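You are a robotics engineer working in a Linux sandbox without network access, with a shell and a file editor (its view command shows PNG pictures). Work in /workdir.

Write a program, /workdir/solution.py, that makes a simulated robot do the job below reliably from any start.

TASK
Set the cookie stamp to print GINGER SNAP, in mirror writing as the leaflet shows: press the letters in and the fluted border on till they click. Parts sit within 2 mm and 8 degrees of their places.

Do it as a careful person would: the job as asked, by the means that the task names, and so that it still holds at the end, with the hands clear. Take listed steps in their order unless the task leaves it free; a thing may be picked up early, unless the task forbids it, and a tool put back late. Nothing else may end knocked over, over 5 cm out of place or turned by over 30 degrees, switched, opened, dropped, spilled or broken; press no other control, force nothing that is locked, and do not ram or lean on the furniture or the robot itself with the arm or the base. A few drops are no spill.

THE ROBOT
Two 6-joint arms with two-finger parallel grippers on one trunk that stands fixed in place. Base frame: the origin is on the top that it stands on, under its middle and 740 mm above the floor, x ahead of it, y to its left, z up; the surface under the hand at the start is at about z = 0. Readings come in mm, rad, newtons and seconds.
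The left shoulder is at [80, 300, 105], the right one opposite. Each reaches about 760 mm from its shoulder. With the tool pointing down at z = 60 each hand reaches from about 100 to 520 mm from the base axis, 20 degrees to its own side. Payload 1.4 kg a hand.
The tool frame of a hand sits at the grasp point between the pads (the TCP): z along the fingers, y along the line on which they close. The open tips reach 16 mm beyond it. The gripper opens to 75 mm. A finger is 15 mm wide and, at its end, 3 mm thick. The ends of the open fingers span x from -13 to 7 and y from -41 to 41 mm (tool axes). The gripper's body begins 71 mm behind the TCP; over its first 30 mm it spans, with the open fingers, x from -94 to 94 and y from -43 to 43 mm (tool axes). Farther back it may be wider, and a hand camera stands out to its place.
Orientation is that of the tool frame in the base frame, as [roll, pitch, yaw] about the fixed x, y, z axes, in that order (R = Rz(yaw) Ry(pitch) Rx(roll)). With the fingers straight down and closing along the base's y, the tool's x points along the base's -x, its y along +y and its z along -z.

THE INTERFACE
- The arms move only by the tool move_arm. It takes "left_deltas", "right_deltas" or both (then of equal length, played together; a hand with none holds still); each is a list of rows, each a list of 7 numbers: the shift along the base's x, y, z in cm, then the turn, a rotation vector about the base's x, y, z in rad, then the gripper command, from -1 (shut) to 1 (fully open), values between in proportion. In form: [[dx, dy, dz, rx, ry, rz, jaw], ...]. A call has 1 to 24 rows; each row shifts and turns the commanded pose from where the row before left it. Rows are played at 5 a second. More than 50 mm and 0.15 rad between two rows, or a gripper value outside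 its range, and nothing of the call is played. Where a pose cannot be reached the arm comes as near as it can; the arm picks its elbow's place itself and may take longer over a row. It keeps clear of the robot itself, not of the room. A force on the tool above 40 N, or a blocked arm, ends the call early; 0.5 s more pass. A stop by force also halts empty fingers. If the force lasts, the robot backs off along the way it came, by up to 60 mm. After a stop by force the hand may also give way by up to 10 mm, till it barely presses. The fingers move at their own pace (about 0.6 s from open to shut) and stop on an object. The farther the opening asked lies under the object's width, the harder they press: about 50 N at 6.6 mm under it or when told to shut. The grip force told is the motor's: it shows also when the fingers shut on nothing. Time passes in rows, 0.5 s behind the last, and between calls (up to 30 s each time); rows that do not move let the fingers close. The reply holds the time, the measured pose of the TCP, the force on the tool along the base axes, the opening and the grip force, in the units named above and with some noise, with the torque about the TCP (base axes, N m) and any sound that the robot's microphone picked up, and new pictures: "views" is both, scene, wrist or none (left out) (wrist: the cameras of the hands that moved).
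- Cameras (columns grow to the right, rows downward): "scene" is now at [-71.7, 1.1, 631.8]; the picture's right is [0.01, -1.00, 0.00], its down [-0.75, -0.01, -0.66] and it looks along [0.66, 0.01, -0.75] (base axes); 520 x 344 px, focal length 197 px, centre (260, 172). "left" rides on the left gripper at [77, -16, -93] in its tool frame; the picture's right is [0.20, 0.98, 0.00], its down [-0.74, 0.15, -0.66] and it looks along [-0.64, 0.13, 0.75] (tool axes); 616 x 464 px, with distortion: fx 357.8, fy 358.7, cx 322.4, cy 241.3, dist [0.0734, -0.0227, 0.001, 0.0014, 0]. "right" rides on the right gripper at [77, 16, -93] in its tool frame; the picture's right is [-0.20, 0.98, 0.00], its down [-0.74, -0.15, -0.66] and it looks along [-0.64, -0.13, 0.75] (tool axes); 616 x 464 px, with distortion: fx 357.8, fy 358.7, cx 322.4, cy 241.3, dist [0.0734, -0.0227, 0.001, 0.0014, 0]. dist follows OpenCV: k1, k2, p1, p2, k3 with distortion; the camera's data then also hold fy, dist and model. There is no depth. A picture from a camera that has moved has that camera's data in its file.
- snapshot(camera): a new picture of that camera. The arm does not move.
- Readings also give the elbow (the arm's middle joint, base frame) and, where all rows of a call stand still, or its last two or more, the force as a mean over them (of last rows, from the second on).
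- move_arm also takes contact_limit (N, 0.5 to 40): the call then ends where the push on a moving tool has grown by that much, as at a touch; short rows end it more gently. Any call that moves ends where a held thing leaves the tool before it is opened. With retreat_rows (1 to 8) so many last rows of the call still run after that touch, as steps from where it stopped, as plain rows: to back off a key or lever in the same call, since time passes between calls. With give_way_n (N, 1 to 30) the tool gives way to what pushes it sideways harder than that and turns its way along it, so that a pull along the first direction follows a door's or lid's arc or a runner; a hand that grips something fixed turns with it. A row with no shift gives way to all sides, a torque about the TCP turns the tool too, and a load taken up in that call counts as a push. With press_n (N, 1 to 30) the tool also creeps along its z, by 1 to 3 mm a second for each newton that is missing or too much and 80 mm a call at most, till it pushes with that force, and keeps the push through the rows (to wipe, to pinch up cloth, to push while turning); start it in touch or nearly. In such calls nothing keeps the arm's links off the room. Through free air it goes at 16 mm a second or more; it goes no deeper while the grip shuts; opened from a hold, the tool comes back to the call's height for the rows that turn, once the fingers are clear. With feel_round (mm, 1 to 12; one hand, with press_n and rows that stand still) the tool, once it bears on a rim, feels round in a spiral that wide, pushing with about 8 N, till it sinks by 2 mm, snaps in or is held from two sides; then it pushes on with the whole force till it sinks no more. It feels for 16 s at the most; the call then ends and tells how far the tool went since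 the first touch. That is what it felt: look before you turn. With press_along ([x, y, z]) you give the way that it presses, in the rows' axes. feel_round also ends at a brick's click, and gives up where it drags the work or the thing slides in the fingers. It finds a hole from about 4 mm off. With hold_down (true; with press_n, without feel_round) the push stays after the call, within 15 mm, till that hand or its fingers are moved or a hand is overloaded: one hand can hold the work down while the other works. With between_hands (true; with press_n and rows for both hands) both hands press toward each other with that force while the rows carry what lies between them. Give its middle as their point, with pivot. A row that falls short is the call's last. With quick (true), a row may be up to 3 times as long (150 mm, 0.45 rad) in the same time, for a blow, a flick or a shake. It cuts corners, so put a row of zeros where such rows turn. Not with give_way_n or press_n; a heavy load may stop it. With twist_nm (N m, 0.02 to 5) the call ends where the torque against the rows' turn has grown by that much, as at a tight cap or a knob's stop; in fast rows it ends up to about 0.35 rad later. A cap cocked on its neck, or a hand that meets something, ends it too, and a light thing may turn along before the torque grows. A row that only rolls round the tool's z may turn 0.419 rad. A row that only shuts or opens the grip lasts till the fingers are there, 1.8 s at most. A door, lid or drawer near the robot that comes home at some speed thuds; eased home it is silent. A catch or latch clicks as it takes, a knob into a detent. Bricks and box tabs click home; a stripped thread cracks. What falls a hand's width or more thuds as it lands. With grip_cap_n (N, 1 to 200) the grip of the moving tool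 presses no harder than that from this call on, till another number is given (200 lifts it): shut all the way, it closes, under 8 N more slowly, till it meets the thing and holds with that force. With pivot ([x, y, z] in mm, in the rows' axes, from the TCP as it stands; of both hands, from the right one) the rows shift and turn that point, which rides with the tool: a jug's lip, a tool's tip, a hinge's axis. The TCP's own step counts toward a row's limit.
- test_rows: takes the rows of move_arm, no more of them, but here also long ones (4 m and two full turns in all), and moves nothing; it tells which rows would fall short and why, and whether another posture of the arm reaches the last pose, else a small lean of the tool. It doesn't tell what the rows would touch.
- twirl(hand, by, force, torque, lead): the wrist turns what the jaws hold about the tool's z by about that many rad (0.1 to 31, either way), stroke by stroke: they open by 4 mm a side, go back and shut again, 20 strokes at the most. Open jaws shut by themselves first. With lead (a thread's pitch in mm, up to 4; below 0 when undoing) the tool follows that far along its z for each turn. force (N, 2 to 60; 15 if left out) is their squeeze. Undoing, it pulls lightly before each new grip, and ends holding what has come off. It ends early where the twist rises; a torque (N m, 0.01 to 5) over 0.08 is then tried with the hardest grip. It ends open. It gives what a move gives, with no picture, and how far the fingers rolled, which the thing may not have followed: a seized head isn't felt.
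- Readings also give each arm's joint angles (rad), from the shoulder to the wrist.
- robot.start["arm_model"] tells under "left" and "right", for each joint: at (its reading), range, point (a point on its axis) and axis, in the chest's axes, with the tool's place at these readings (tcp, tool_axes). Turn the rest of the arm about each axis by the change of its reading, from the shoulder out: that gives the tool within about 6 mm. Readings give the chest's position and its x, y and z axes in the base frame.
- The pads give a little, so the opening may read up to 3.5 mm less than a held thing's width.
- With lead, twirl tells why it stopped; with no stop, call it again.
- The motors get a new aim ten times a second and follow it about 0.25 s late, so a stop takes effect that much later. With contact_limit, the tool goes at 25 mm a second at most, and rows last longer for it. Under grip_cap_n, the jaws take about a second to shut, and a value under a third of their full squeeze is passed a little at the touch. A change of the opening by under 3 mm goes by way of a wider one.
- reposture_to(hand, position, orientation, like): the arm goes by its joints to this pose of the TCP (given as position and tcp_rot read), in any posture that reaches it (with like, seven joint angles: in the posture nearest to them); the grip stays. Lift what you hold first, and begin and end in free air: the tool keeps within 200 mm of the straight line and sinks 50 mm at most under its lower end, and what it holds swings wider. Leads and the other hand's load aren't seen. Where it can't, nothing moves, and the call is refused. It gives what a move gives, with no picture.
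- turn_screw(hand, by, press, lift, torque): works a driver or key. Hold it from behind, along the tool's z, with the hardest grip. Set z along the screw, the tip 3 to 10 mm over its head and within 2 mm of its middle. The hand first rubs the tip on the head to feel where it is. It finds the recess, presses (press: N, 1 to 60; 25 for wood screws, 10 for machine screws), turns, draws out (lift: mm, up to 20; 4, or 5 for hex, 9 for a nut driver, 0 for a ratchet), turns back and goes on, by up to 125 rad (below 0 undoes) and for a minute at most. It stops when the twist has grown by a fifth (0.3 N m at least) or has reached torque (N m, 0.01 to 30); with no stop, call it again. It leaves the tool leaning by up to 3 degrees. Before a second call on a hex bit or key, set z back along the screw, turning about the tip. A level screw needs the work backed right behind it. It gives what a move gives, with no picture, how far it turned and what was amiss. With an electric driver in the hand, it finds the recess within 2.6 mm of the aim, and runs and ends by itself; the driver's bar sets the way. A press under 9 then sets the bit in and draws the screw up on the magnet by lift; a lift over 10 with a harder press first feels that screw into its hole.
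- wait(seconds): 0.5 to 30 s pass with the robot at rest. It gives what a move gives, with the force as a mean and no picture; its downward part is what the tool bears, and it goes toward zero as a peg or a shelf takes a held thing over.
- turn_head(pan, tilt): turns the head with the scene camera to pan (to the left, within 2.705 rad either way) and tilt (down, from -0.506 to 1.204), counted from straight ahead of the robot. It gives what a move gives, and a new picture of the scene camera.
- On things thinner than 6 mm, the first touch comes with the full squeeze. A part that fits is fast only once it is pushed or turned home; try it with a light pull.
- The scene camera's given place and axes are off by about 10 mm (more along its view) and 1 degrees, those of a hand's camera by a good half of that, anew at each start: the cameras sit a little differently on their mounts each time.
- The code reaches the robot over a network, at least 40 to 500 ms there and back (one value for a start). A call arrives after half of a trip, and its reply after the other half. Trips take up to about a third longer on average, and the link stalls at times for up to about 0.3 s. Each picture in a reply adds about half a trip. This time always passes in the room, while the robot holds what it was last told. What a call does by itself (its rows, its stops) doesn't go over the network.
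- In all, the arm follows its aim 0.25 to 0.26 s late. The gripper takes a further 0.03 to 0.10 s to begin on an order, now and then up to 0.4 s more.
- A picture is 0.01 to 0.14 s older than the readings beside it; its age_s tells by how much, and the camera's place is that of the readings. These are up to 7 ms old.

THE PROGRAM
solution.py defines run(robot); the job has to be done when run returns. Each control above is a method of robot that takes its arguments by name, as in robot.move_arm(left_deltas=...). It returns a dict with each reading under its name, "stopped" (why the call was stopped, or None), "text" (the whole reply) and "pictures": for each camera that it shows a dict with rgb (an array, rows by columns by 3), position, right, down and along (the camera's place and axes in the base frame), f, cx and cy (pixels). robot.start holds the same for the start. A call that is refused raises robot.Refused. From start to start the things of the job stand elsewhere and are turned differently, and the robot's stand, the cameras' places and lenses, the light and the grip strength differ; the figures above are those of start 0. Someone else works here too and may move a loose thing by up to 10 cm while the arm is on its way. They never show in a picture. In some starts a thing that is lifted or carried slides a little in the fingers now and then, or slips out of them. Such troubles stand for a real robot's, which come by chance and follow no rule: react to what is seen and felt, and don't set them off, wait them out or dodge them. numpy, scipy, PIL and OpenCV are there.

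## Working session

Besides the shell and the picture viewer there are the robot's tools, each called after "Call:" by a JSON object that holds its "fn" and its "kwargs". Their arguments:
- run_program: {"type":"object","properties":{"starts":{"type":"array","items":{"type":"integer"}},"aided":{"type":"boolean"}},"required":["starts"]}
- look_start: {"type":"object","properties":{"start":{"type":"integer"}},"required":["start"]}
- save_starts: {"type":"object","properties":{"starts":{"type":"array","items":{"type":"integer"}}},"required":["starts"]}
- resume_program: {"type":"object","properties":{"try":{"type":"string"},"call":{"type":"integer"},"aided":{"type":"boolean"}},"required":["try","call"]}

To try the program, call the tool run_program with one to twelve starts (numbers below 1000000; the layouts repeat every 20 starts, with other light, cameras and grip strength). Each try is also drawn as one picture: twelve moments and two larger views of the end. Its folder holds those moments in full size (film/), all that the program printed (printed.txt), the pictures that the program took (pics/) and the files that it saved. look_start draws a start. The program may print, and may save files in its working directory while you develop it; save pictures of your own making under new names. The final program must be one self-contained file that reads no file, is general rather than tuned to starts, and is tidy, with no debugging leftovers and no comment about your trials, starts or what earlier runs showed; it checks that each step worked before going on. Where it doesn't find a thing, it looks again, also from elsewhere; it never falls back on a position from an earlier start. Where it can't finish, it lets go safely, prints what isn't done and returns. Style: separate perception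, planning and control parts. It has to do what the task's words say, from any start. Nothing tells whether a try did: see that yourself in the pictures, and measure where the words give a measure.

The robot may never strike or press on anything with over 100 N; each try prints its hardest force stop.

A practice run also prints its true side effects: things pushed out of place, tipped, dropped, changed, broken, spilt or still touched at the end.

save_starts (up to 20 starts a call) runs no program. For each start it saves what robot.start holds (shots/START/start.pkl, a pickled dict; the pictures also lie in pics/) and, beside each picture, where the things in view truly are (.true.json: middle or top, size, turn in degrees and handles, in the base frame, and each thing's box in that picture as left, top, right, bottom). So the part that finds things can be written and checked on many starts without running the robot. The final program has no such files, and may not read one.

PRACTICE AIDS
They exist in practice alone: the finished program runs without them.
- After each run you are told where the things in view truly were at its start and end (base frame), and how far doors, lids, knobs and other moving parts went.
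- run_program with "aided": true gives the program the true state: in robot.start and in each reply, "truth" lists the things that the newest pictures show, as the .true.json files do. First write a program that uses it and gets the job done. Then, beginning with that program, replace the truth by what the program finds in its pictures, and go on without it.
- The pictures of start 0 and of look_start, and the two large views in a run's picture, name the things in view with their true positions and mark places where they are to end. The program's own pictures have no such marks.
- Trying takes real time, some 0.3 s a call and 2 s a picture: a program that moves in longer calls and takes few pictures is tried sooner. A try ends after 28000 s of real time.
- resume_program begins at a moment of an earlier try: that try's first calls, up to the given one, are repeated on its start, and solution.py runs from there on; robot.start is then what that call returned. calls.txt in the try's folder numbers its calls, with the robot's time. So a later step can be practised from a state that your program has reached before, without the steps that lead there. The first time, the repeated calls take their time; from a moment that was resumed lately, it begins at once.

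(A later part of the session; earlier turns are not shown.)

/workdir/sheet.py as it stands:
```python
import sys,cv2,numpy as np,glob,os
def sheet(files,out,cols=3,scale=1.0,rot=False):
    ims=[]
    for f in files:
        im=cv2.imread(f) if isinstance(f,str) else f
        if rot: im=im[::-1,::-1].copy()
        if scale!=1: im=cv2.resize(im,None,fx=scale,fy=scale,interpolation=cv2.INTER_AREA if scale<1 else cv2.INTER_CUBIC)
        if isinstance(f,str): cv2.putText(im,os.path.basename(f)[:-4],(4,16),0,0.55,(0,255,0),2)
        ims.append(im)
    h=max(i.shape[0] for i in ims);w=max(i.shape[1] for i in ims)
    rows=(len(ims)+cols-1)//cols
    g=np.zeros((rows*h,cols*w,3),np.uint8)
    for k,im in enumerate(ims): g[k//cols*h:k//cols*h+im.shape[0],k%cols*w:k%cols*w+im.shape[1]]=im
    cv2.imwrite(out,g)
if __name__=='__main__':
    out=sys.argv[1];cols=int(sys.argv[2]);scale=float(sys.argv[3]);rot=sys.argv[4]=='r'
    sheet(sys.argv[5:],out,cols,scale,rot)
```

```bash
cd /workdir && cat ed.py lib.py rl.py rp.py lay.py; python lay.py | head -60; ls runs
```

```text
def sub(f,a,b,n=1):
    s=open(f).read(); assert s.count(a)>=1,(f,a); assert n==0 or s.count(a)==n,(f,a,s.count(a)); open(f,'w').write(s.replace(a,b))
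def between(f,a,b,new):
    s=open(f).read(); assert s.count(a)==1,(a,s.count(a)); i=s.index(a); j=s.index(b,i+len(a)) if b else len(s); open(f,'w').write(s[:i]+new+s[j:])
A,B,C,D,E,F,G=['/workdir/src/'+x+'.py' for x in 'a_geometry b_models c_pictures d_finders e_world f_planning g_control'.split()]
import glob,pickle,json,time
exec(''.join(open(f).read() for f in sorted(glob.glob('/workdir/src/*.py'))))
np.set_printoptions(suppress=True,linewidth=200,precision=2)
from sheet import sheet
def overlay(pic,rows,M,k=4,solids=(),size=None):
    uv,n=pic.project_edges(rows,M); ok=pic.sees(apply(M,rows[:,:3]),solids); off,c=pic.find_edges(uv,n,rows[:,9:],2)
    cx,cy=np.clip(uv[ok].mean(0) if ok.any() else uv.mean(0),0,[615,463]); h=(size or 300)/k/2
    A=np.array([[k,0,-k*(cx-h)],[0,k,-k*(cy-h)]]); im=cv2.warpAffine(pic.rgb.astype(np.uint8)[:,:,::-1].copy(),A,(int(2*h*k),)*2,flags=cv2.INTER_CUBIC)
    for p,o,f,cc in zip(uv,ok,off,c):
        if o: cv2.circle(im,tuple(int(x) for x in np.round(A@np.r_[p,1])),1,(0,255,0) if abs(f)<.8 and cc>.045 else (255,80,0),-1)
    return im[::-1,::-1].copy()
from lib import *
from rp import load
from PIL import Image
import os,sys
_c={}
def rundir(r): return r if '/' in r else glob.glob(f'/workdir/runs/{r}*')[0]
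def looks(r):
    if r not in _c: _c[r]={s['call']:s for s in load(rundir(r)+'/looks.pkl')}
    return _c[r]
def files(r):
    if (r,'f') not in _c:
        calls=[int(l.split()[0]) for l in open(rundir(r)+'/calls.txt') if 'snapshot' in l]
        fs=sorted((f for f in glob.glob(rundir(r)+'/pics/*.png') if 'scene' not in f and '/000_' not in f),key=lambda f:int(os.path.basename(f).split('_')[0]))
        mine=[x[2]['_call'] for x in load(rundir(r)+'/replies.pkl')[1:] if x[0]=='snapshot']
        _c[r,'f']=dict(zip(mine[::-1],fs[::-1]))
    return _c[r,'f']
def data(r,call,side=None):
    f=files(r)[call]; d=json.load(open(f[:-3]+'json')); d['rgb']=np.array(Image.open(f).convert('RGB')); return d
def state(r,call):
    s=looks(r)[call]; p=Picture(data(r,call,s['side']),s['camera'],s['solids'])
    W=World(s['leaflet'],s['stamp']); W.filled=set(s['filled']); W.parts=[Part(*x) for x in s['parts']]; W.leaflet_doubt=0
    return p,W,(Part(*s['held']) if s['held'] else None),s
def P(m): return '(%.1f,%.1f,%.1f h%.0f l%.0f)' % (*m[:3, 3], heading(m), lean(m))
def raw(r,calls,cols=3,scale=1,out='tmp/a.png'):
    ims=[]
    for c in calls:
        im=np.ascontiguousarray(data(r,c)['rgb'][::-1,::-1,::-1]); im=cv2.resize(im,None,fx=scale,fy=scale,interpolation=cv2.INTER_AREA); cv2.putText(im,str(c),(5,20),0,.7,(0,255,0),2); ims.append(im)
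    tile(ims,cols,out)
def tile(ims,cols=3,out='tmp/a.png'):
    ims=list(ims)
    while len(ims)%cols: ims.append(ims[0]*0)
    cv2.imwrite('/workdir/'+out,np.vstack([np.hstack(ims[i:i+cols]) for i in range(0,len(ims),cols)]))
if __name__=='__main__':
    raw(sys.argv[1],list(map(int,sys.argv[2:])),3 if len(sys.argv)>6 else 2,.75 if len(sys.argv)>6 else 1)
import pickle
def load(f):
    out=[]
    with open(f,'rb') as h:
        while True:
            try: out.append(pickle.load(h))
            except EOFError: return out
import json,glob,numpy as np
def layout(s):
    T={}
    for k in [s]+[s+20,s+40]:
        for f in glob.glob(f'shots/{k}/pics/*.true.json'):
            for t in json.load(open(f))['things']:
                T.setdefault((t['name'],round(t['centre'][0]/6),round(t['centre'][1]/6)),t)
    out=[]
    for t in T.values():
        if not any(u['name']==t['name'] and np.hypot(u['centre'][0]-t['centre'][0],u['centre'][1]-t['centre'][1])<10 for u in out): out.append(t)
    return out
if __name__=='__main__':
  for s in range(20):
    L=layout(s); g=lambda n:[t for t in L if n in t['name']][0]
    let=[t for t in L if t['name'].startswith('letter') and 'block' in t['name']]; P=np.array([t['centre'][:2] for t in let])
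    D=np.linalg.norm(P[:,None]-P[None],axis=2)+999*np.eye(len(P))
    def bd(t,h):
        a=np.radians(t['yaw']); q=np.abs((P-t['centre'][:2])@np.array([[np.cos(a),-np.sin(a)],[np.sin(a),np.cos(a)]]))-h; return int(np.where(q.max(1)<0,q.max(1),np.linalg.norm(np.maximum(q,0),axis=1)).min())
    f=lambda t:'%d,%d,%d'%(t['centre'][0],t['centre'][1],t['yaw'])
    r=np.hypot(P[:,0]-60,np.abs(P[:,1])-300)
    print(s,len(let),'st',f(g('stamp block')),'bo',f(g('fluted')),'lf',f(g('leaflet')),'| gaps let',int(D.min()),'bo',bd(g('fluted'),[70,39]),'st',bd(g('stamp block'),[80,50]),'lf',bd(g('leaflet'),[210,96]),'r',int(r.min()),int(r.max()),'x',P[:,0].min(),P[:,0].max())
0 10 st 395,90,-90 bo 400,-175,-77 lf 658,173,-89 | gaps let 48 bo 26 st 42 lf 19 r 193 539 x 217.0 539.0
1 10 st 345,40,-90 bo 398,-264,-87 lf 603,54,-90 | gaps let 39 bo 34 st 42 lf 41 r 208 499 x 170.0 466.0
2 10 st 345,90,-90 bo 380,-200,-86 lf 587,110,-91 | gaps let 67 bo 85 st 35 lf 56 r 135 460 x 118.0 433.0
3 10 st 425,51,-91 bo 401,-241,-82 lf 654,165,-94 | gaps let 55 bo 26 st 71 lf 62 r 193 508 x 216.0 543.0
4 10 st 395,90,-90 bo 462,-214,82 lf 657,75,-89 | gaps let 67 bo 43 st 72 lf 49 r 216 493 x 111.0 546.0
5 9 st 345,-110,-90 bo 337,-411,83 lf 596,-130,-90 | gaps let 97 bo 85 st 36 lf 43 r 164 456 x 156.0 489.0
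6 10 st 395,90,-90 bo 421,-207,-88 lf 656,81,-90 | gaps let 56 bo 44 st 37 lf 29 r 184 499 x 176.0 559.0
7 9 st 345,40,-90 bo 363,-254,9 lf 607,20,-89 | gaps let 45 bo 72 st 37 lf 36 r 198 482 x 207.0 474.0
8 9 st 371,-1,-87 bo 319,-290,99 lf 619,18,-91 | gaps let 46 bo 118 st 34 lf 40 r 103 481 x 163.0 485.0
9 9 st 345,-10,-90 bo 367,-306,-87 lf 619,-25,-89 | gaps let 45 bo 77 st 57 lf 34 r 145 486 x 95.0 487.0
10 10 st 345,90,-90 bo 380,-200,-86 lf 610,87,-89 | gaps let 50 bo 29 st 55 lf 35 r 198 502 x 138.0 480.0
11 9 st 345,-110,-90 bo 376,-455,-177 lf 611,-113,-89 | gaps let 45 bo 93 st 69 lf 40 r 159 494 x 122.0 474.0
12 9 st 376,-94,-90 bo 393,-453,-92 lf 621,-114,-90 | gaps let 48 bo 159 st 37 lf 29 r 119 509 x 170.0 495.0
13 9 st 345,140,-90 bo 315,-189,-103 lf 592,140,-87 | gaps let 55 bo 76 st 42 lf 42 r 179 447 x 184.0 453.0
14 10 st 345,-10,-90 bo 370,-286,-83 lf 593,-62,-91 | gaps let 85 bo 25 st 44 lf 32 r 136 490 x 196.0 509.0
15 10 st 395,40,-90 bo 442,-254,-85 lf 664,28,-90 | gaps let 57 bo 28 st 51 lf 13 r 266 523 x 322.0 555.0
16 9 st 395,-160,-90 bo 432,-472,-90 lf 656,-239,-94 | gaps let 67 bo 158 st 101 lf 199 r 169 490 x 161.0 534.0
17 10 st 395,40,-90 bo 435,-255,-87 lf 653,-10,-94 | gaps let 57 bo 65 st 30 lf 54 r 134 511 x 105.0 506.0
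18 9 st 395,-60,-90 bo 425,-382,-111 lf 662,-63,-88 | gaps let 65 bo 124 st 31 lf 55 r 176 512 x 236.0 539.0
19 9 st 345,140,-90 bo 385,-168,-91 lf 605,29,-91 | gaps let 49 bo 32 st 35 lf 82 r 157 534 x 188.0 588.0
002_start1
003_start1
004_start1
006_start1
006_start14
006_start8
007_start14
008_start14
009_start14
010_start14
011_start14
012_start14
013_start0
013_start1
014_start0
```

```bash
cd /workdir && grep -n "install border" runs/014_start0/log.txt; awk '/install border/{f=1} f' runs/014_start0/log.txt | grep -v "find_stamp\|find_tipped" | cut -c1-230 | head -120
```

```text
1615:1026  1510  install border (0.0,0.0,-12.0 h0 l0)
1026  1510  install border (0.0,0.0,-12.0 h0 l0)
1026  1510    choose_pick  -> Pick 2.2 right border(388.9,-191.1,0.1 h13 l3) (395.2,-259.9,16.5 tilt7)
1026  1510    pick_up Pick 2.2 right border(388.9,-191.1,0.1 h13 l3) (395.2,-259.9,16.5 tilt7)
1029  1518      SEE#1029 nostamp bo(388,-169) | known b  0.4s
1029  1518      TROUBLE it lies otherwise than thought
1029  1518    choose_pick  -> Pick 2.3 right border(387.8,-168.7,1.5 h15 l0) (395.8,-237.2,18.2 tilt10)
1029  1518    pick_up Pick 2.3 right border(387.8,-168.7,1.5 h15 l0) (395.8,-237.2,18.2 tilt10)
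1031  1519      SEE#1031 nostamp bo(389,-173) | known b  1.1s
1033  1523      settle (396.5,-241.4,38.9 tilt10) err [1.7 0.4 0.5] n 2 True
1034  1524      settle (396.5,-241.4,18.9 tilt10) err [1.  1.1 0.5] n 1 True
1035  1524      SEE#1035 nostamp bo(389,-173) | known b  0.4s
1038  1528      SEE#1038 nostamp  | known  | held border(393.0,-174.6,48.7 h14 l2) True grip[ 12.5 -67.  -35.3   0.5  -9.    0.6] 0.3s
1038  1528    choose_put  -> Put -2.7 False (0.0,0.0,-12.0 h0 l0)
1038  1528    insert (0.0,0.0,-12.0 h0 l0)
1040  1531      SEE#1040 st(380.4,92.6,34.6 h1 l1)  | known  | held border(379.1,89.4,71.1 h1 l1) True grip[ 12.5 -67.1 -35.3   1.   -9.1   1. ] 0.4s
1042  1533      settle (370.9,25.3,75.8 tilt9) err [0.6 2.5 0.4] n 2 True
1043  1533      SEE#1043 st(379.4,93.8,35.1 h1 l1)!!16  | known  | held border(382.5,92.5,50.5 h0 l1) True grip[ 12.7 -66.9 -35.6   0.6  -8.9   0.7] 0.3s
1048  1538      settle (370.0,26.6,59.6 tilt10) err [0.8 0.3 0.2] n 5 True
1049  1538      SEE#1049 nostamp  | known  | held border(379.5,92.7,36.7 h1 l1) True grip[ 13.2 -66.7 -36.2   0.7  -8.4   0.7] 0.3s
1049  1538      TROUBLE the stamp is hidden
1050  1540    choose_put  -> Put 0.2 False (0.0,0.0,-12.0 h0 l0)
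1050  1540    insert (0.0,0.0,-12.0 h0 l0)
1052  1541      SEE#1052 st(379.2,94.0,35.3 h1 l1)!!16  | known  | held border(378.4,93.3,67.0 h1 l1) True grip[ 12.6 -66.9 -35.4   0.7  -8.9   0.8] 0.4s
1055  1544      settle (369.8,26.8,76.3 tilt9) err [1.4 0.8 0.5] n 3 True
1056  1544      SEE#1056 st(379.2,94.1,35.7 h1 l1)!!16  | known  | held border(380.0,95.3,54.4 h1 l1) True grip[ 12.6 -66.9 -35.5   0.6  -8.9   0.7] 0.3s
1057  1546      settle (369.8,26.9,60.1 tilt10) err [0.8 0.8 0.1] n 1 True
1058  1546      SEE#1058 nostamp  | known  | held border(379.7,95.3,40.6 h1 l1) True grip[ 12.6 -66.9 -35.5   0.6  -8.9   0.7] 0.3s
1058  1546      TROUBLE the stamp is hidden
1059  1548    choose_put  -> Put 3.7 False (0.0,0.0,-12.0 h0 l0)
1059  1548    insert (0.0,0.0,-12.0 h0 l0)
1061  1549      SEE#1061 st(379.5,93.3,34.7 h1 l1)!!16  | known  | held border(380.1,95.0,68.7 h1 l1) True grip[ 12.5 -67.  -35.4   0.7  -8.9   0.8] 0.4s
1063  1552      settle (370.1,26.1,75.9 tilt9) err [1.2 1.1 0.2] n 2 True
1064  1552      SEE#1064 st(380.1,93.4,35.6 h1 l1)!!15  | known  | held border(380.0,94.1,55.1 h1 l1) True grip[ 12.6 -66.9 -35.5   0.6  -8.8   0.7] 0.3s
1065  1553      settle (370.6,26.2,60.1 tilt10) err [0.6 1.9 0.3] n 1 True
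1066  1553      SEE#1066 nostamp  | known  | held border(376.9,93.3,39.7 h1 l3) True grip[ 11.4 -67.6 -31.5   0.6 -12.2   0.6] 0.3s
1066  1553      TROUBLE the stamp is hidden
1067  1556    choose_put  -> Put 10.0 False (0.0,0.0,-12.0 h0 l0)
1067  1556    insert (0.0,0.0,-12.0 h0 l0)
1069  1557      SEE#1069 st(379.6,93.9,35.9 h1 l1)!!16  | known  | held border(376.0,89.6,63.4 h1 l1) True grip[ 11.1 -67.8 -31.    0.4 -11.9   0.6] 0.4s
1070  1558      settle (372.5,26.0,72.5 tilt13) err [0.8 1.2 0.5] n 1 True
1071  1558      SEE#1071 st(379.4,93.5,35.6 h1 l1)!!16  | known  | held border(380.9,93.5,55.9 h1 l1) True grip[ 11.  -67.8 -30.8   0.2 -11.9   0.5] 0.4s
1077  1564      settle (372.4,25.5,55.6 tilt13) err [1.4 0.9 0.3] n 6 True
1078  1564      SEE#1078 nostamp  | known  | held border(378.7,92.5,38.4 h1 l0) True grip[ 11.5 -67.6 -31.5   0.5 -12.    0.7] 0.3s
1078  1564      TROUBLE the stamp is hidden
1079  1566    choose_put  -> Put 10.9 (130.0,0.0,0.0 h120 l0) False
1079  1566    put_down (130.0,0.0,0.0 h120 l0)
1081  1571      SEE#1081 nostamp  | known  | held border(131.9,-5.0,52.9 h120 l1) True grip[ 10.5 -68.1 -30.6   1.4 -11.8   1.4] 0.3s
1082  1573      settle (193.2,27.6,30.9 tilt12) err [0.3 3.3 1.2] n 1 True
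1083  1574      settle (193.2,27.6,16.4 tilt12) err [1.7 0.2 0.4] n 1 True
1083  1574      let_go 
1085  1577      <- let_go border(128.8,-1.5,-0.0 h120 l0)
1086  1577      SEE#1086 nostamp bo(131,0) | known b  0.3s
1086  1577      forget border(131.2,0.2,-1.4 h119 l0) -> None
1086  1577    go_to_view 0.00 None
1087  1580    <- go_to_view True
1088  1580    SEE#1088 nostamp bo(130,1) | known b  0.4s
1088  1580    choose_pick  -> Pick 2.6 left border(129.8,0.9,-1.9 h-61 l1) (184.3,43.1,15.1 tilt1)
1088  1580    pick_up Pick 2.6 left border(129.8,0.9,-1.9 h-61 l1) (184.3,43.1,15.1 tilt1)
1091  1588      SEE#1091 nostamp bo(128,-4)!!15 | known b  0.4s
1092  1589      settle (183.4,37.1,35.9 tilt1) err [0.5 1.  0.5] n 1 True
1093  1591      settle (183.4,37.1,15.9 tilt1) err [1.3 0.4 0.2] n 1 True
1094  1591      SEE#1094 nostamp bo(127,-4)!!16 | known b  0.4s
1097  1594      SEE#1097 nostamp  | known  | held border(131.4,-7.4,46.9 h-62 l4) True grip[ 10.2  67.7 -37.    0.2   4.1   0.1] 0.4s
1097  1594    choose_put  -> Put -0.8 False (0.0,0.0,-12.0 h0 l0)
1097  1594    insert (0.0,0.0,-12.0 h0 l0)
1099  1598      SEE#1099 st(378.1,86.3,34.8 h-0 l1)!!18  | known  | held border(380.0,94.6,67.8 h-0 l1) True grip[ 10.4  67.3 -37.4  -0.1   4.1  -0.1] 0.4s
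1100  1599      settle (367.3,153.7,77.4 tilt5) err [1.4 0.8 0.1] n 1 True
1101  1599      SEE#1101 st(377.6,86.2,35.0 h-0 l1)!!18  | known  | held border(378.4,87.3,54.6 h-0 l1) True grip[ 10.5  67.1 -37.5  -0.2   4.1  -0.1] 0.4s
1104  1603      settle (366.7,153.4,60.9 tilt5) err [0.6 0.9 0.3] n 3 True
1105  1603      SEE#1105 st(378.9,86.8,35.5 h-0 l0)!!17  | known  | held border(376.8,85.9,38.2 h-0 l1) True grip[ 10.6  67.1 -37.8  -0.2   4.3  -0.1] 0.5s
1106  1604      settle (367.6,154.1,61.6 tilt4) err [0.8 0.6 0.4] n 1 True
1107  1604      SEE#1107 st(379.9,88.1,35.5 h-0 l0)!!15  | known  | held border(377.9,87.1,38.1 h-0 l0) True grip[ 10.6  67.1 -37.7  -0.2   4.3  -0.1] 0.4s
1109  1607      settle (368.3,155.3,61.5 tilt4) err [0.8 0.5 0.4] n 2 True
1110  1607      SEE#1110 st(379.9,88.3,35.2 h-0 l0)!!15  | known  | held border(375.0,86.1,47.1 h-0 l5) True grip[  8.2  68.7 -28.1   0.3  -1.1   0.1] 0.4s
1110  1607      TROUBLE the hand does not come to rest over the seat
1111  1609    choose_put  -> Put 9.8 False (0.0,0.0,-12.0 h0 l0)
1111  1609    insert (0.0,0.0,-12.0 h0 l0)
1113  1610      SEE#1113 st(379.2,86.8,35.2 h-0 l0)!!16  | known  | held border(378.9,91.1,61.9 h-1 l4) True grip[ 10.4  67.1 -37.3  -0.3   4.   -0.2] 0.5s
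1118  1615      settle (368.2,154.0,77.9 tilt4) err [0.9 1.2 0.4] n 5 True
1119  1615      SEE#1119 st(379.1,87.0,35.7 h-0 l0)!!16  | known  | held border(378.9,87.4,52.8 h0 l1) True grip[ 10.5  67.1 -37.5  -0.2   4.1  -0.1] 0.5s
1120  1617      settle (368.0,154.3,61.5 tilt4) err [0.9 0.3 0.4] n 1 True
1121  1617      SEE#1121 st(380.0,87.9,35.4 h-0 l0)!!15  | known  | held border(379.3,86.4,37.8 h-0 l0) True grip[ 10.5  67.1 -37.6  -0.2   4.1  -0.1] 0.4s
1122  1618      settle (368.7,155.1,61.1 tilt4) err [0.7 0.1 0.3] n 1 True
1123  1618      SEE#1123 st(380.0,88.0,35.4 h-0 l0)!!15  | known  | held border(375.5,86.0,46.3 h0 l5) True grip[  8.1  68.7 -28.    0.4  -1.    0.1] 0.4s
1127  1623      settle (372.4,156.6,51.6 tilt1) err [0.3 0.9 0.4] n 4 True
1128  1623      SEE#1128 st(378.6,86.8,34.8 h-0 l0)!!17  | known  | held border(384.4,88.9,30.9 h-1 l5) True grip[ 10.5  67.1 -37.6  -0.1   4.2  -0.1] 0.4s
1128  1623      TROUBLE the hand does not come to rest over the seat
1129  1625    choose_put  -> Put 5.0 False (0.0,0.0,-12.0 h0 l0)
1129  1625    insert (0.0,0.0,-12.0 h0 l0)
1131  1626      SEE#1131 st(377.6,86.2,34.9 h-0 l1)!!18  | known  | held border(380.4,88.1,69.3 h-1 l1) True grip[ 10.4  67.1 -37.4  -0.1   4.1  -0. ] 0.4s
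1133  1629      settle (366.8,153.5,77.5 tilt5) err [0.2 0.9 0.4] n 2 True
1134  1629      SEE#1134 st(379.1,87.5,34.8 h-0 l0)!!16  | known  | held border(377.5,85.6,53.1 h-0 l1) True grip[ 10.5  67.1 -37.5  -0.2   4.1  -0.1] 0.4s
1137  1632      settle (367.8,154.7,60.9 tilt4) err [0.6 0.5 0.2] n 3 True
1138  1632      SEE#1138 st(378.8,87.7,34.8 h-0 l0)!!16  | known  | held border(374.3,86.0,45.7 h0 l5) True grip[  8.2  68.7 -28.1   0.3  -1.   -0. ] 0.5s
1143  1637      settle (371.1,156.4,51.4 tilt1) err [0.6 0.8 0.2] n 5 True
1144  1637      SEE#1144 st(379.0,87.2,34.8 h-0 l0)!!16  | known  | held border(384.3,89.3,29.9 h-0 l5) True grip[ 10.5  67.1 -37.7  -0.1   4.3  -0.1] 0.6s
1149  1643      settle (367.8,154.5,61.2 tilt4) err [0.9 0.6 0.2] n 5 True
1150  1643      SEE#1150 st(379.3,87.1,35.3 h-0 l0)!!16  | known  | held border(375.0,86.0,41.0 h-0 l6) True grip[ 10.9  67.9 -32.7  -0.1  -1.2  -0. ] 0.6s
1151  1660      ** move_arm ['stopped in row 2 (left hand): it sank and bears again, or is held from two sides; the commanded pose is now the measured one'] ([386.8, 152.0, 53.4], [-2.6, 0.5, -0.1], 2.7) clock: 1659.7 left_positio
1152  1660      SEE#1152 st(378.9,87.3,34.3 h-0 l0)!!16  | known  | held border(380.0,86.7,19.3 h-1 l4) True grip[ 11.2  67.9 -33.2  -0.7  -0.9  -0.7] 0.7s
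1152  1660      offset  -> [1.26 0.94]
1152  1660      let_go 
1154  1663      <- let_go border(380.0,86.7,19.3 h-1 l4)
1154  1663    <- insert [border(380.0,86.7,19.3 h-1 l4) False]
1154  1663    secure_border border(380.0,86.7,19.3 h-1 l4) False
1154  1663      press [-37.2   0.   16. ]
1156  1664        SEE#1156 st(380.7,88.2,35.4 h0 l0) bo(380,88) | known b  0.8s
1158  1668        settle (343.5,88.2,66.4 tilt0) err [0.2 0.4 0.4] n 2 True
1159  1670        ** move_arm ["stopped in row 2 (left hand): the force on the tool changed by as much as was asked; the commanded pose now lies on the row's line, as far along as the tool got"] ([356.1, 82.3, 67.3], [-2.4, 2.3, 0
1160  1671      <- press False
1160  1671      press [37.2  0.  16. ]
1162  1672        SEE#1162 st(381.0,88.3,33.9 h-0 l0) bo(382,88) | known b  0.6s
1164  1675        settle (418.2,88.2,65.0 tilt10) err [1.  0.2 0.2] n 2 True
1165  1677        ** move_arm ["stopped in row 2 (left hand): the force on the tool changed by as much as was asked; the commanded pose now lies on the row's line, as far along as the tool got"] ([428.9, 83.1, 69.4], [-1.4, 0.9, 2
1166  1678      <- press False
1166  1678      press [  0.  -68.2  16. ]
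1168  1679        SEE#1168 st(380.7,88.3,34.4 h-0 l0) bo(383,90) | known b  0.5s
1170  1682        settle (380.7,20.2,65.6 tilt10) err [1.  0.6 0.5] n 2 True
1172  1685      <- press False
1172  1685      press [ 0.  68.2 16. ]
```

```bash
cd /workdir && cat runs/014_start0/printed.txt | tail -5 | cut -c1-300; ls runs/014_start0; grep -c . runs/014_start0/log.txt; grep "\*\*" runs/014_start0/log.txt | cut -c1-260 | head -70
```

```text
1199 TROUBLE the place to press is hidden
1202 TROUBLE it lies otherwise than thought
1208 TROUBLE the fingers do not get round it
The stamp is set to GINGER SNAP.
calls 1276 clock 1842.9 cpu 281
calls.txt
film
film.png
log.txt
looks.pkl
pics
printed.txt
replies.pkl
solution.py
1904
  90   149      ** move_arm ['stopped in row 2 (left hand): it sank and bears again, or is held from two sides; the commanded pose is now the measured one', 'snap'] ([413.2, 31.7, 58.2], [2.4, -2.7, 3.6], 18.9) clock: 148.9 left_position: [413.2, 31.7, 58.2] l
 103   169      ** move_arm ["stopped in row 6 (right hand): the force on the tool changed by as much as was asked; the commanded pose now lies on the row's line, as far along as the tool got"] ([311.4, -300.7, 34.1], [-1.4, 0.6, 0.3], 34.6) 
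 162   248      ** move_arm ['stopped in row 2 (left hand): it sank and bears again, or is held from two sides; the commanded pose is now the measured one', 'snap'] ([413.4, 50.4, 57.0], [-1.0, -0.6, 2.5], 18.8) clock: 247.6 left_position: [413.4, 50.4, 57.0] 
 190   291      ** move_arm ['stopped in row 2 (left hand): it sank and bears again, or is held from two sides; the commanded pose is now the measured one', 'snap'] ([413.5, 71.8, 57.7], [-1.2, -0.8, 3.1], 18.8) clock: 290.7 left_position: [413.5, 71.8, 57.7] 
 243   378      ** move_arm ['stopped in row 2 (left hand): it sank and bears again, or is held from two sides; the commanded pose is now the measured one', 'snap'] ([413.3, 91.8, 56.0], [2.5, -2.3, 4.1], 19.0) clock: 377.7 left_position: [413.3, 91.8, 56.0] l
 267   412      ** move_arm ['stopped in row 2 (left hand): it sank and bears again, or is held from two sides; the commanded pose is now the measured one', 'snap'] ([414.4, 113.3, 58.4], [0.1, -0.9, -1.1], 19.1) clock: 411.8 left_position: [414.4, 113.3, 58.4
 331   524      ** move_arm ['stopped in row 2 (left hand): it sank and bears again, or is held from two sides; the commanded pose is now the measured one', 'snap'] ([414.8, 134.9, 58.4], [2.0, -2.5, 4.5], 18.9) clock: 524.0 left_position: [414.8, 134.9, 58.4]
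 351   559      ** move_arm ['stopped in row 2 (left hand): it sank and bears again, or is held from two sides; the commanded pose is now the measured one', 'snap'] ([374.6, 49.4, 57.3], [2.1, -3.7, 4.3], 19.1) clock: 558.6 left_position: [374.6, 49.4, 57.3] l
 444   724      ** move_arm ['stopped in row 2 (left hand): it sank and bears again, or is held from two sides; the commanded pose is now the measured one', 'snap'] ([372.0, 68.4, 55.6], [-0.8, 0.2, 2.5], 19.1) clock: 724.0 left_position: [372.0, 68.4, 55.6] l
 481   784      ** move_arm ['stopped in row 2 (left hand): it sank and bears again, or is held from two sides; the commanded pose is now the measured one'] ([374.1, 89.9, 65.9], [-0.6, 1.4, 2.9], 18.9) clock: 784.2 left_position: [374.1, 89.9, 65.9] left_tcp_
 508   825      ** move_arm [] ([374.5, 91.8, 65.7], [0.1, -4.4, -0.3], 18.9) clock: 824.7 left_position: [374.5, 91.8, 65.7] left_tcp_rot: [-3.063, -0.213, -1.613] left_contact_force: [0.1, -4.4, -0.3] left_mean force: [-0.13, 
 536   858      ** move_arm ['stopped in row 2 (left hand): it sank and bears again, or is held from two sides; the commanded pose is now the measured one'] ([375.0, 90.1, 64.7], [-0.5, 1.9, 4.2], 18.9) clock: 857.9 left_position: [375.0, 90.1, 64.7] left_tcp_
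 545   870        ** move_arm ["stopped in row 2 (left hand): the force on the tool changed by as much as was asked; the commanded pose now lies on the row's line, as far along as the tool got", 'snap'] ([373.5, 91.8, 67.2], [-2.5, 1.5, -0.1], 0.4) 
 575   919      ** move_arm [] ([373.8, 114.6, 66.8], [-0.1, -0.9, 3.3], 18.7) clock: 919.1 left_position: [373.8, 114.6, 66.8] left_tcp_rot: [3.062, 0.318, 1.526] left_contact_force: [-0.1, -0.9, 3.3] left_mean force: [0.63, -0.
 589   944      ** move_arm ['stopped in row 2 (left hand): it sank and bears again, or is held from two sides; the commanded pose is now the measured one', 'snap'] ([374.7, 112.3, 58.9], [0.5, -0.2, 2.1], 18.7) clock: 943.8 left_position: [374.7, 112.3, 58.9]
 629   998      ** move_arm ['pop'] ([416.2, 70.7, 103.6], [0.5, 0.1, -1.8], 19.3) 
 641  1010      ** move_arm ['pop'] ([412.4, 87.8, 73.0], [2.5, -0.2, 0.6], 19.3) 
 738  1144      ** move_arm ['snap'] ([409.3, 82.0, 80.6], [-1.1, 0.9, 13.4], 19.0) 
 744  1150      ** move_arm ['pop'] ([410.5, 91.6, 74.8], [1.9, -1.0, -0.1], 19.0) 
 833  1252      ** move_arm ['pop'] ([411.4, 82.5, 71.6], [4.3, 3.8, 0.6], 18.9) 
 840  1261      ** move_arm ['stopped in row 2 (right hand): it sank and bears again, or is held from two sides; the commanded pose is now the measured one', 'snap'] ([411.9, 86.4, 61.5], [2.6, 2.8, 4.3], 18.9) clock: 1261.2 left_position: [237.7, 426.4, 160.2
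 859  1288      ** move_arm ["stopped in row 2 (left hand): the force on the tool changed by as much as was asked; the commanded pose now lies on the row's line, as far along as the tool got"] ([408.4, 32.9, 71.1], [-2.1, 1.7, 1.3], 0.2) 
 869  1306      ** move_arm ["stopped in row 2 (left hand): the force on the tool changed by as much as was asked; the commanded pose now lies on the row's line, as far along as the tool got", 'snap'] ([409.6, 51.2, 70.8], [-0.8, 1.3, 4.1], 0.0) 
 887  1332      ** move_arm ["stopped in row 2 (left hand): the force on the tool changed by as much as was asked; the commanded pose now lies on the row's line, as far along as the tool got", 'snap'] ([408.8, 92.9, 70.3], [-1.0, 0.7, 5.3], 0.0) 
 896  1344      ** move_arm ["stopped in row 2 (left hand): the force on the tool changed by as much as was asked; the commanded pose now lies on the row's line, as far along as the tool got"] ([411.3, 115.2, 66.9], [-2.3, 0.5, -0.5], 0.0) 
 908  1360      ** move_arm ["stopped in row 2 (left hand): the force on the tool changed by as much as was asked; the commanded pose now lies on the row's line, as far along as the tool got"] ([412.3, 133.4, 66.9], [0.4, 1.0, 4.8], 0.1) 
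 919  1374      ** move_arm ["stopped in row 2 (left hand): the force on the tool changed by as much as was asked; the commanded pose now lies on the row's line, as far along as the tool got"] ([372.1, 49.8, 68.2], [0.4, 1.2, 4.2], 0.0) 
 934  1392      ** move_arm ["stopped in row 2 (left hand): the force on the tool changed by as much as was asked; the commanded pose now lies on the row's line, as far along as the tool got"] ([372.8, 72.7, 67.4], [-0.1, 0.9, 3.6], 0.0) 
 945  1405      ** move_arm ["stopped in row 2 (left hand): the force on the tool changed by as much as was asked; the commanded pose now lies on the row's line, as far along as the tool got"] ([372.9, 92.9, 66.9], [-1.5, 0.7, 1.4], 0.0) 
 958  1424      ** move_arm ["stopped in row 2 (left hand): the force on the tool changed by as much as was asked; the commanded pose now lies on the row's line, as far along as the tool got"] ([374.0, 112.6, 66.7], [-2.6, 1.1, 0.0], 0.0) 
 968  1438      ** move_arm ['pop'] ([415.0, 70.7, 101.6], [-0.9, 0.5, -1.3], 19.0) 
 994  1466      ** move_arm ['stopped in row 2 (left hand): it sank and bears again, or is held from two sides; the commanded pose is now the measured one', 'snap'] ([413.8, 72.8, 56.6], [0.6, 0.2, 0.9], 19.0) clock: 1465.5 left_position: [413.8, 72.8, 56.6] l
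1151  1660      ** move_arm ['stopped in row 2 (left hand): it sank and bears again, or is held from two sides; the commanded pose is now the measured one'] ([386.8, 152.0, 53.4], [-2.6, 0.5, -0.1], 2.7) clock: 1659.7 left_position: [386.8, 152.0, 53.4] left_t
1159  1670        ** move_arm ["stopped in row 2 (left hand): the force on the tool changed by as much as was asked; the commanded pose now lies on the row's line, as far along as the tool got"] ([356.1, 82.3, 67.3], [-2.4, 2.3, 0.9], 0.1) 
1165  1677        ** move_arm ["stopped in row 2 (left hand): the force on the tool changed by as much as was asked; the commanded pose now lies on the row's line, as far along as the tool got"] ([428.9, 83.1, 69.4], [-1.4, 0.9, 2.7], 0.1) 
1181  1698        ** move_arm ["stopped in row 2 (left hand): the force on the tool changed by as much as was asked; the commanded pose now lies on the row's line, as far along as the tool got"] ([393.4, 152.6, 67.8], [-2.1, 1.3, -0.5], 0.0) 
1207  1750      ** move_arm ["stopped in row 2 (left hand): the force on the tool changed by as much as was asked; the commanded pose now lies on the row's line, as far along as the tool got"] ([405.5, 152.7, 61.9], [-4.0, 1.5, 0.3], 17.9) 
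1209  1752    ** move_arm ['pop'] ([408.5, 151.8, 82.3], [-2.5, 0.8, -0.8], 17.9) 
1232  1780      ** move_arm ['stopped in row 2 (left hand): it sank and bears again, or is held from two sides; the commanded pose is now the measured one', 'snap'] ([381.7, 11.5, 59.3], [4.8, -2.8, 4.4], 2.5) clock: 1779.5 left_position: [381.7, 11.5, 59.3] l
1239  1790        ** move_arm ["stopped in row 2 (left hand): the force on the tool changed by as much as was asked; the commanded pose now lies on the row's line, as far along as the tool got"] ([355.3, 80.7, 68.2], [-2.2, 0.8, 0.5], 0.2) 
1257  1815        ** move_arm ["stopped in row 2 (left hand): the force on the tool changed by as much as was asked; the commanded pose now lies on the row's line, as far along as the tool got"] ([394.0, 152.1, 67.8], [-2.5, 0.9, 0.2], 0.2) 
1264  1823        ** move_arm ["stopped in row 2 (left hand): the force on the tool changed by as much as was asked; the commanded pose now lies on the row's line, as far along as the tool got"] ([354.7, 81.9, 68.5], [-1.9, 0.5, -0.4], 0.2) 
```

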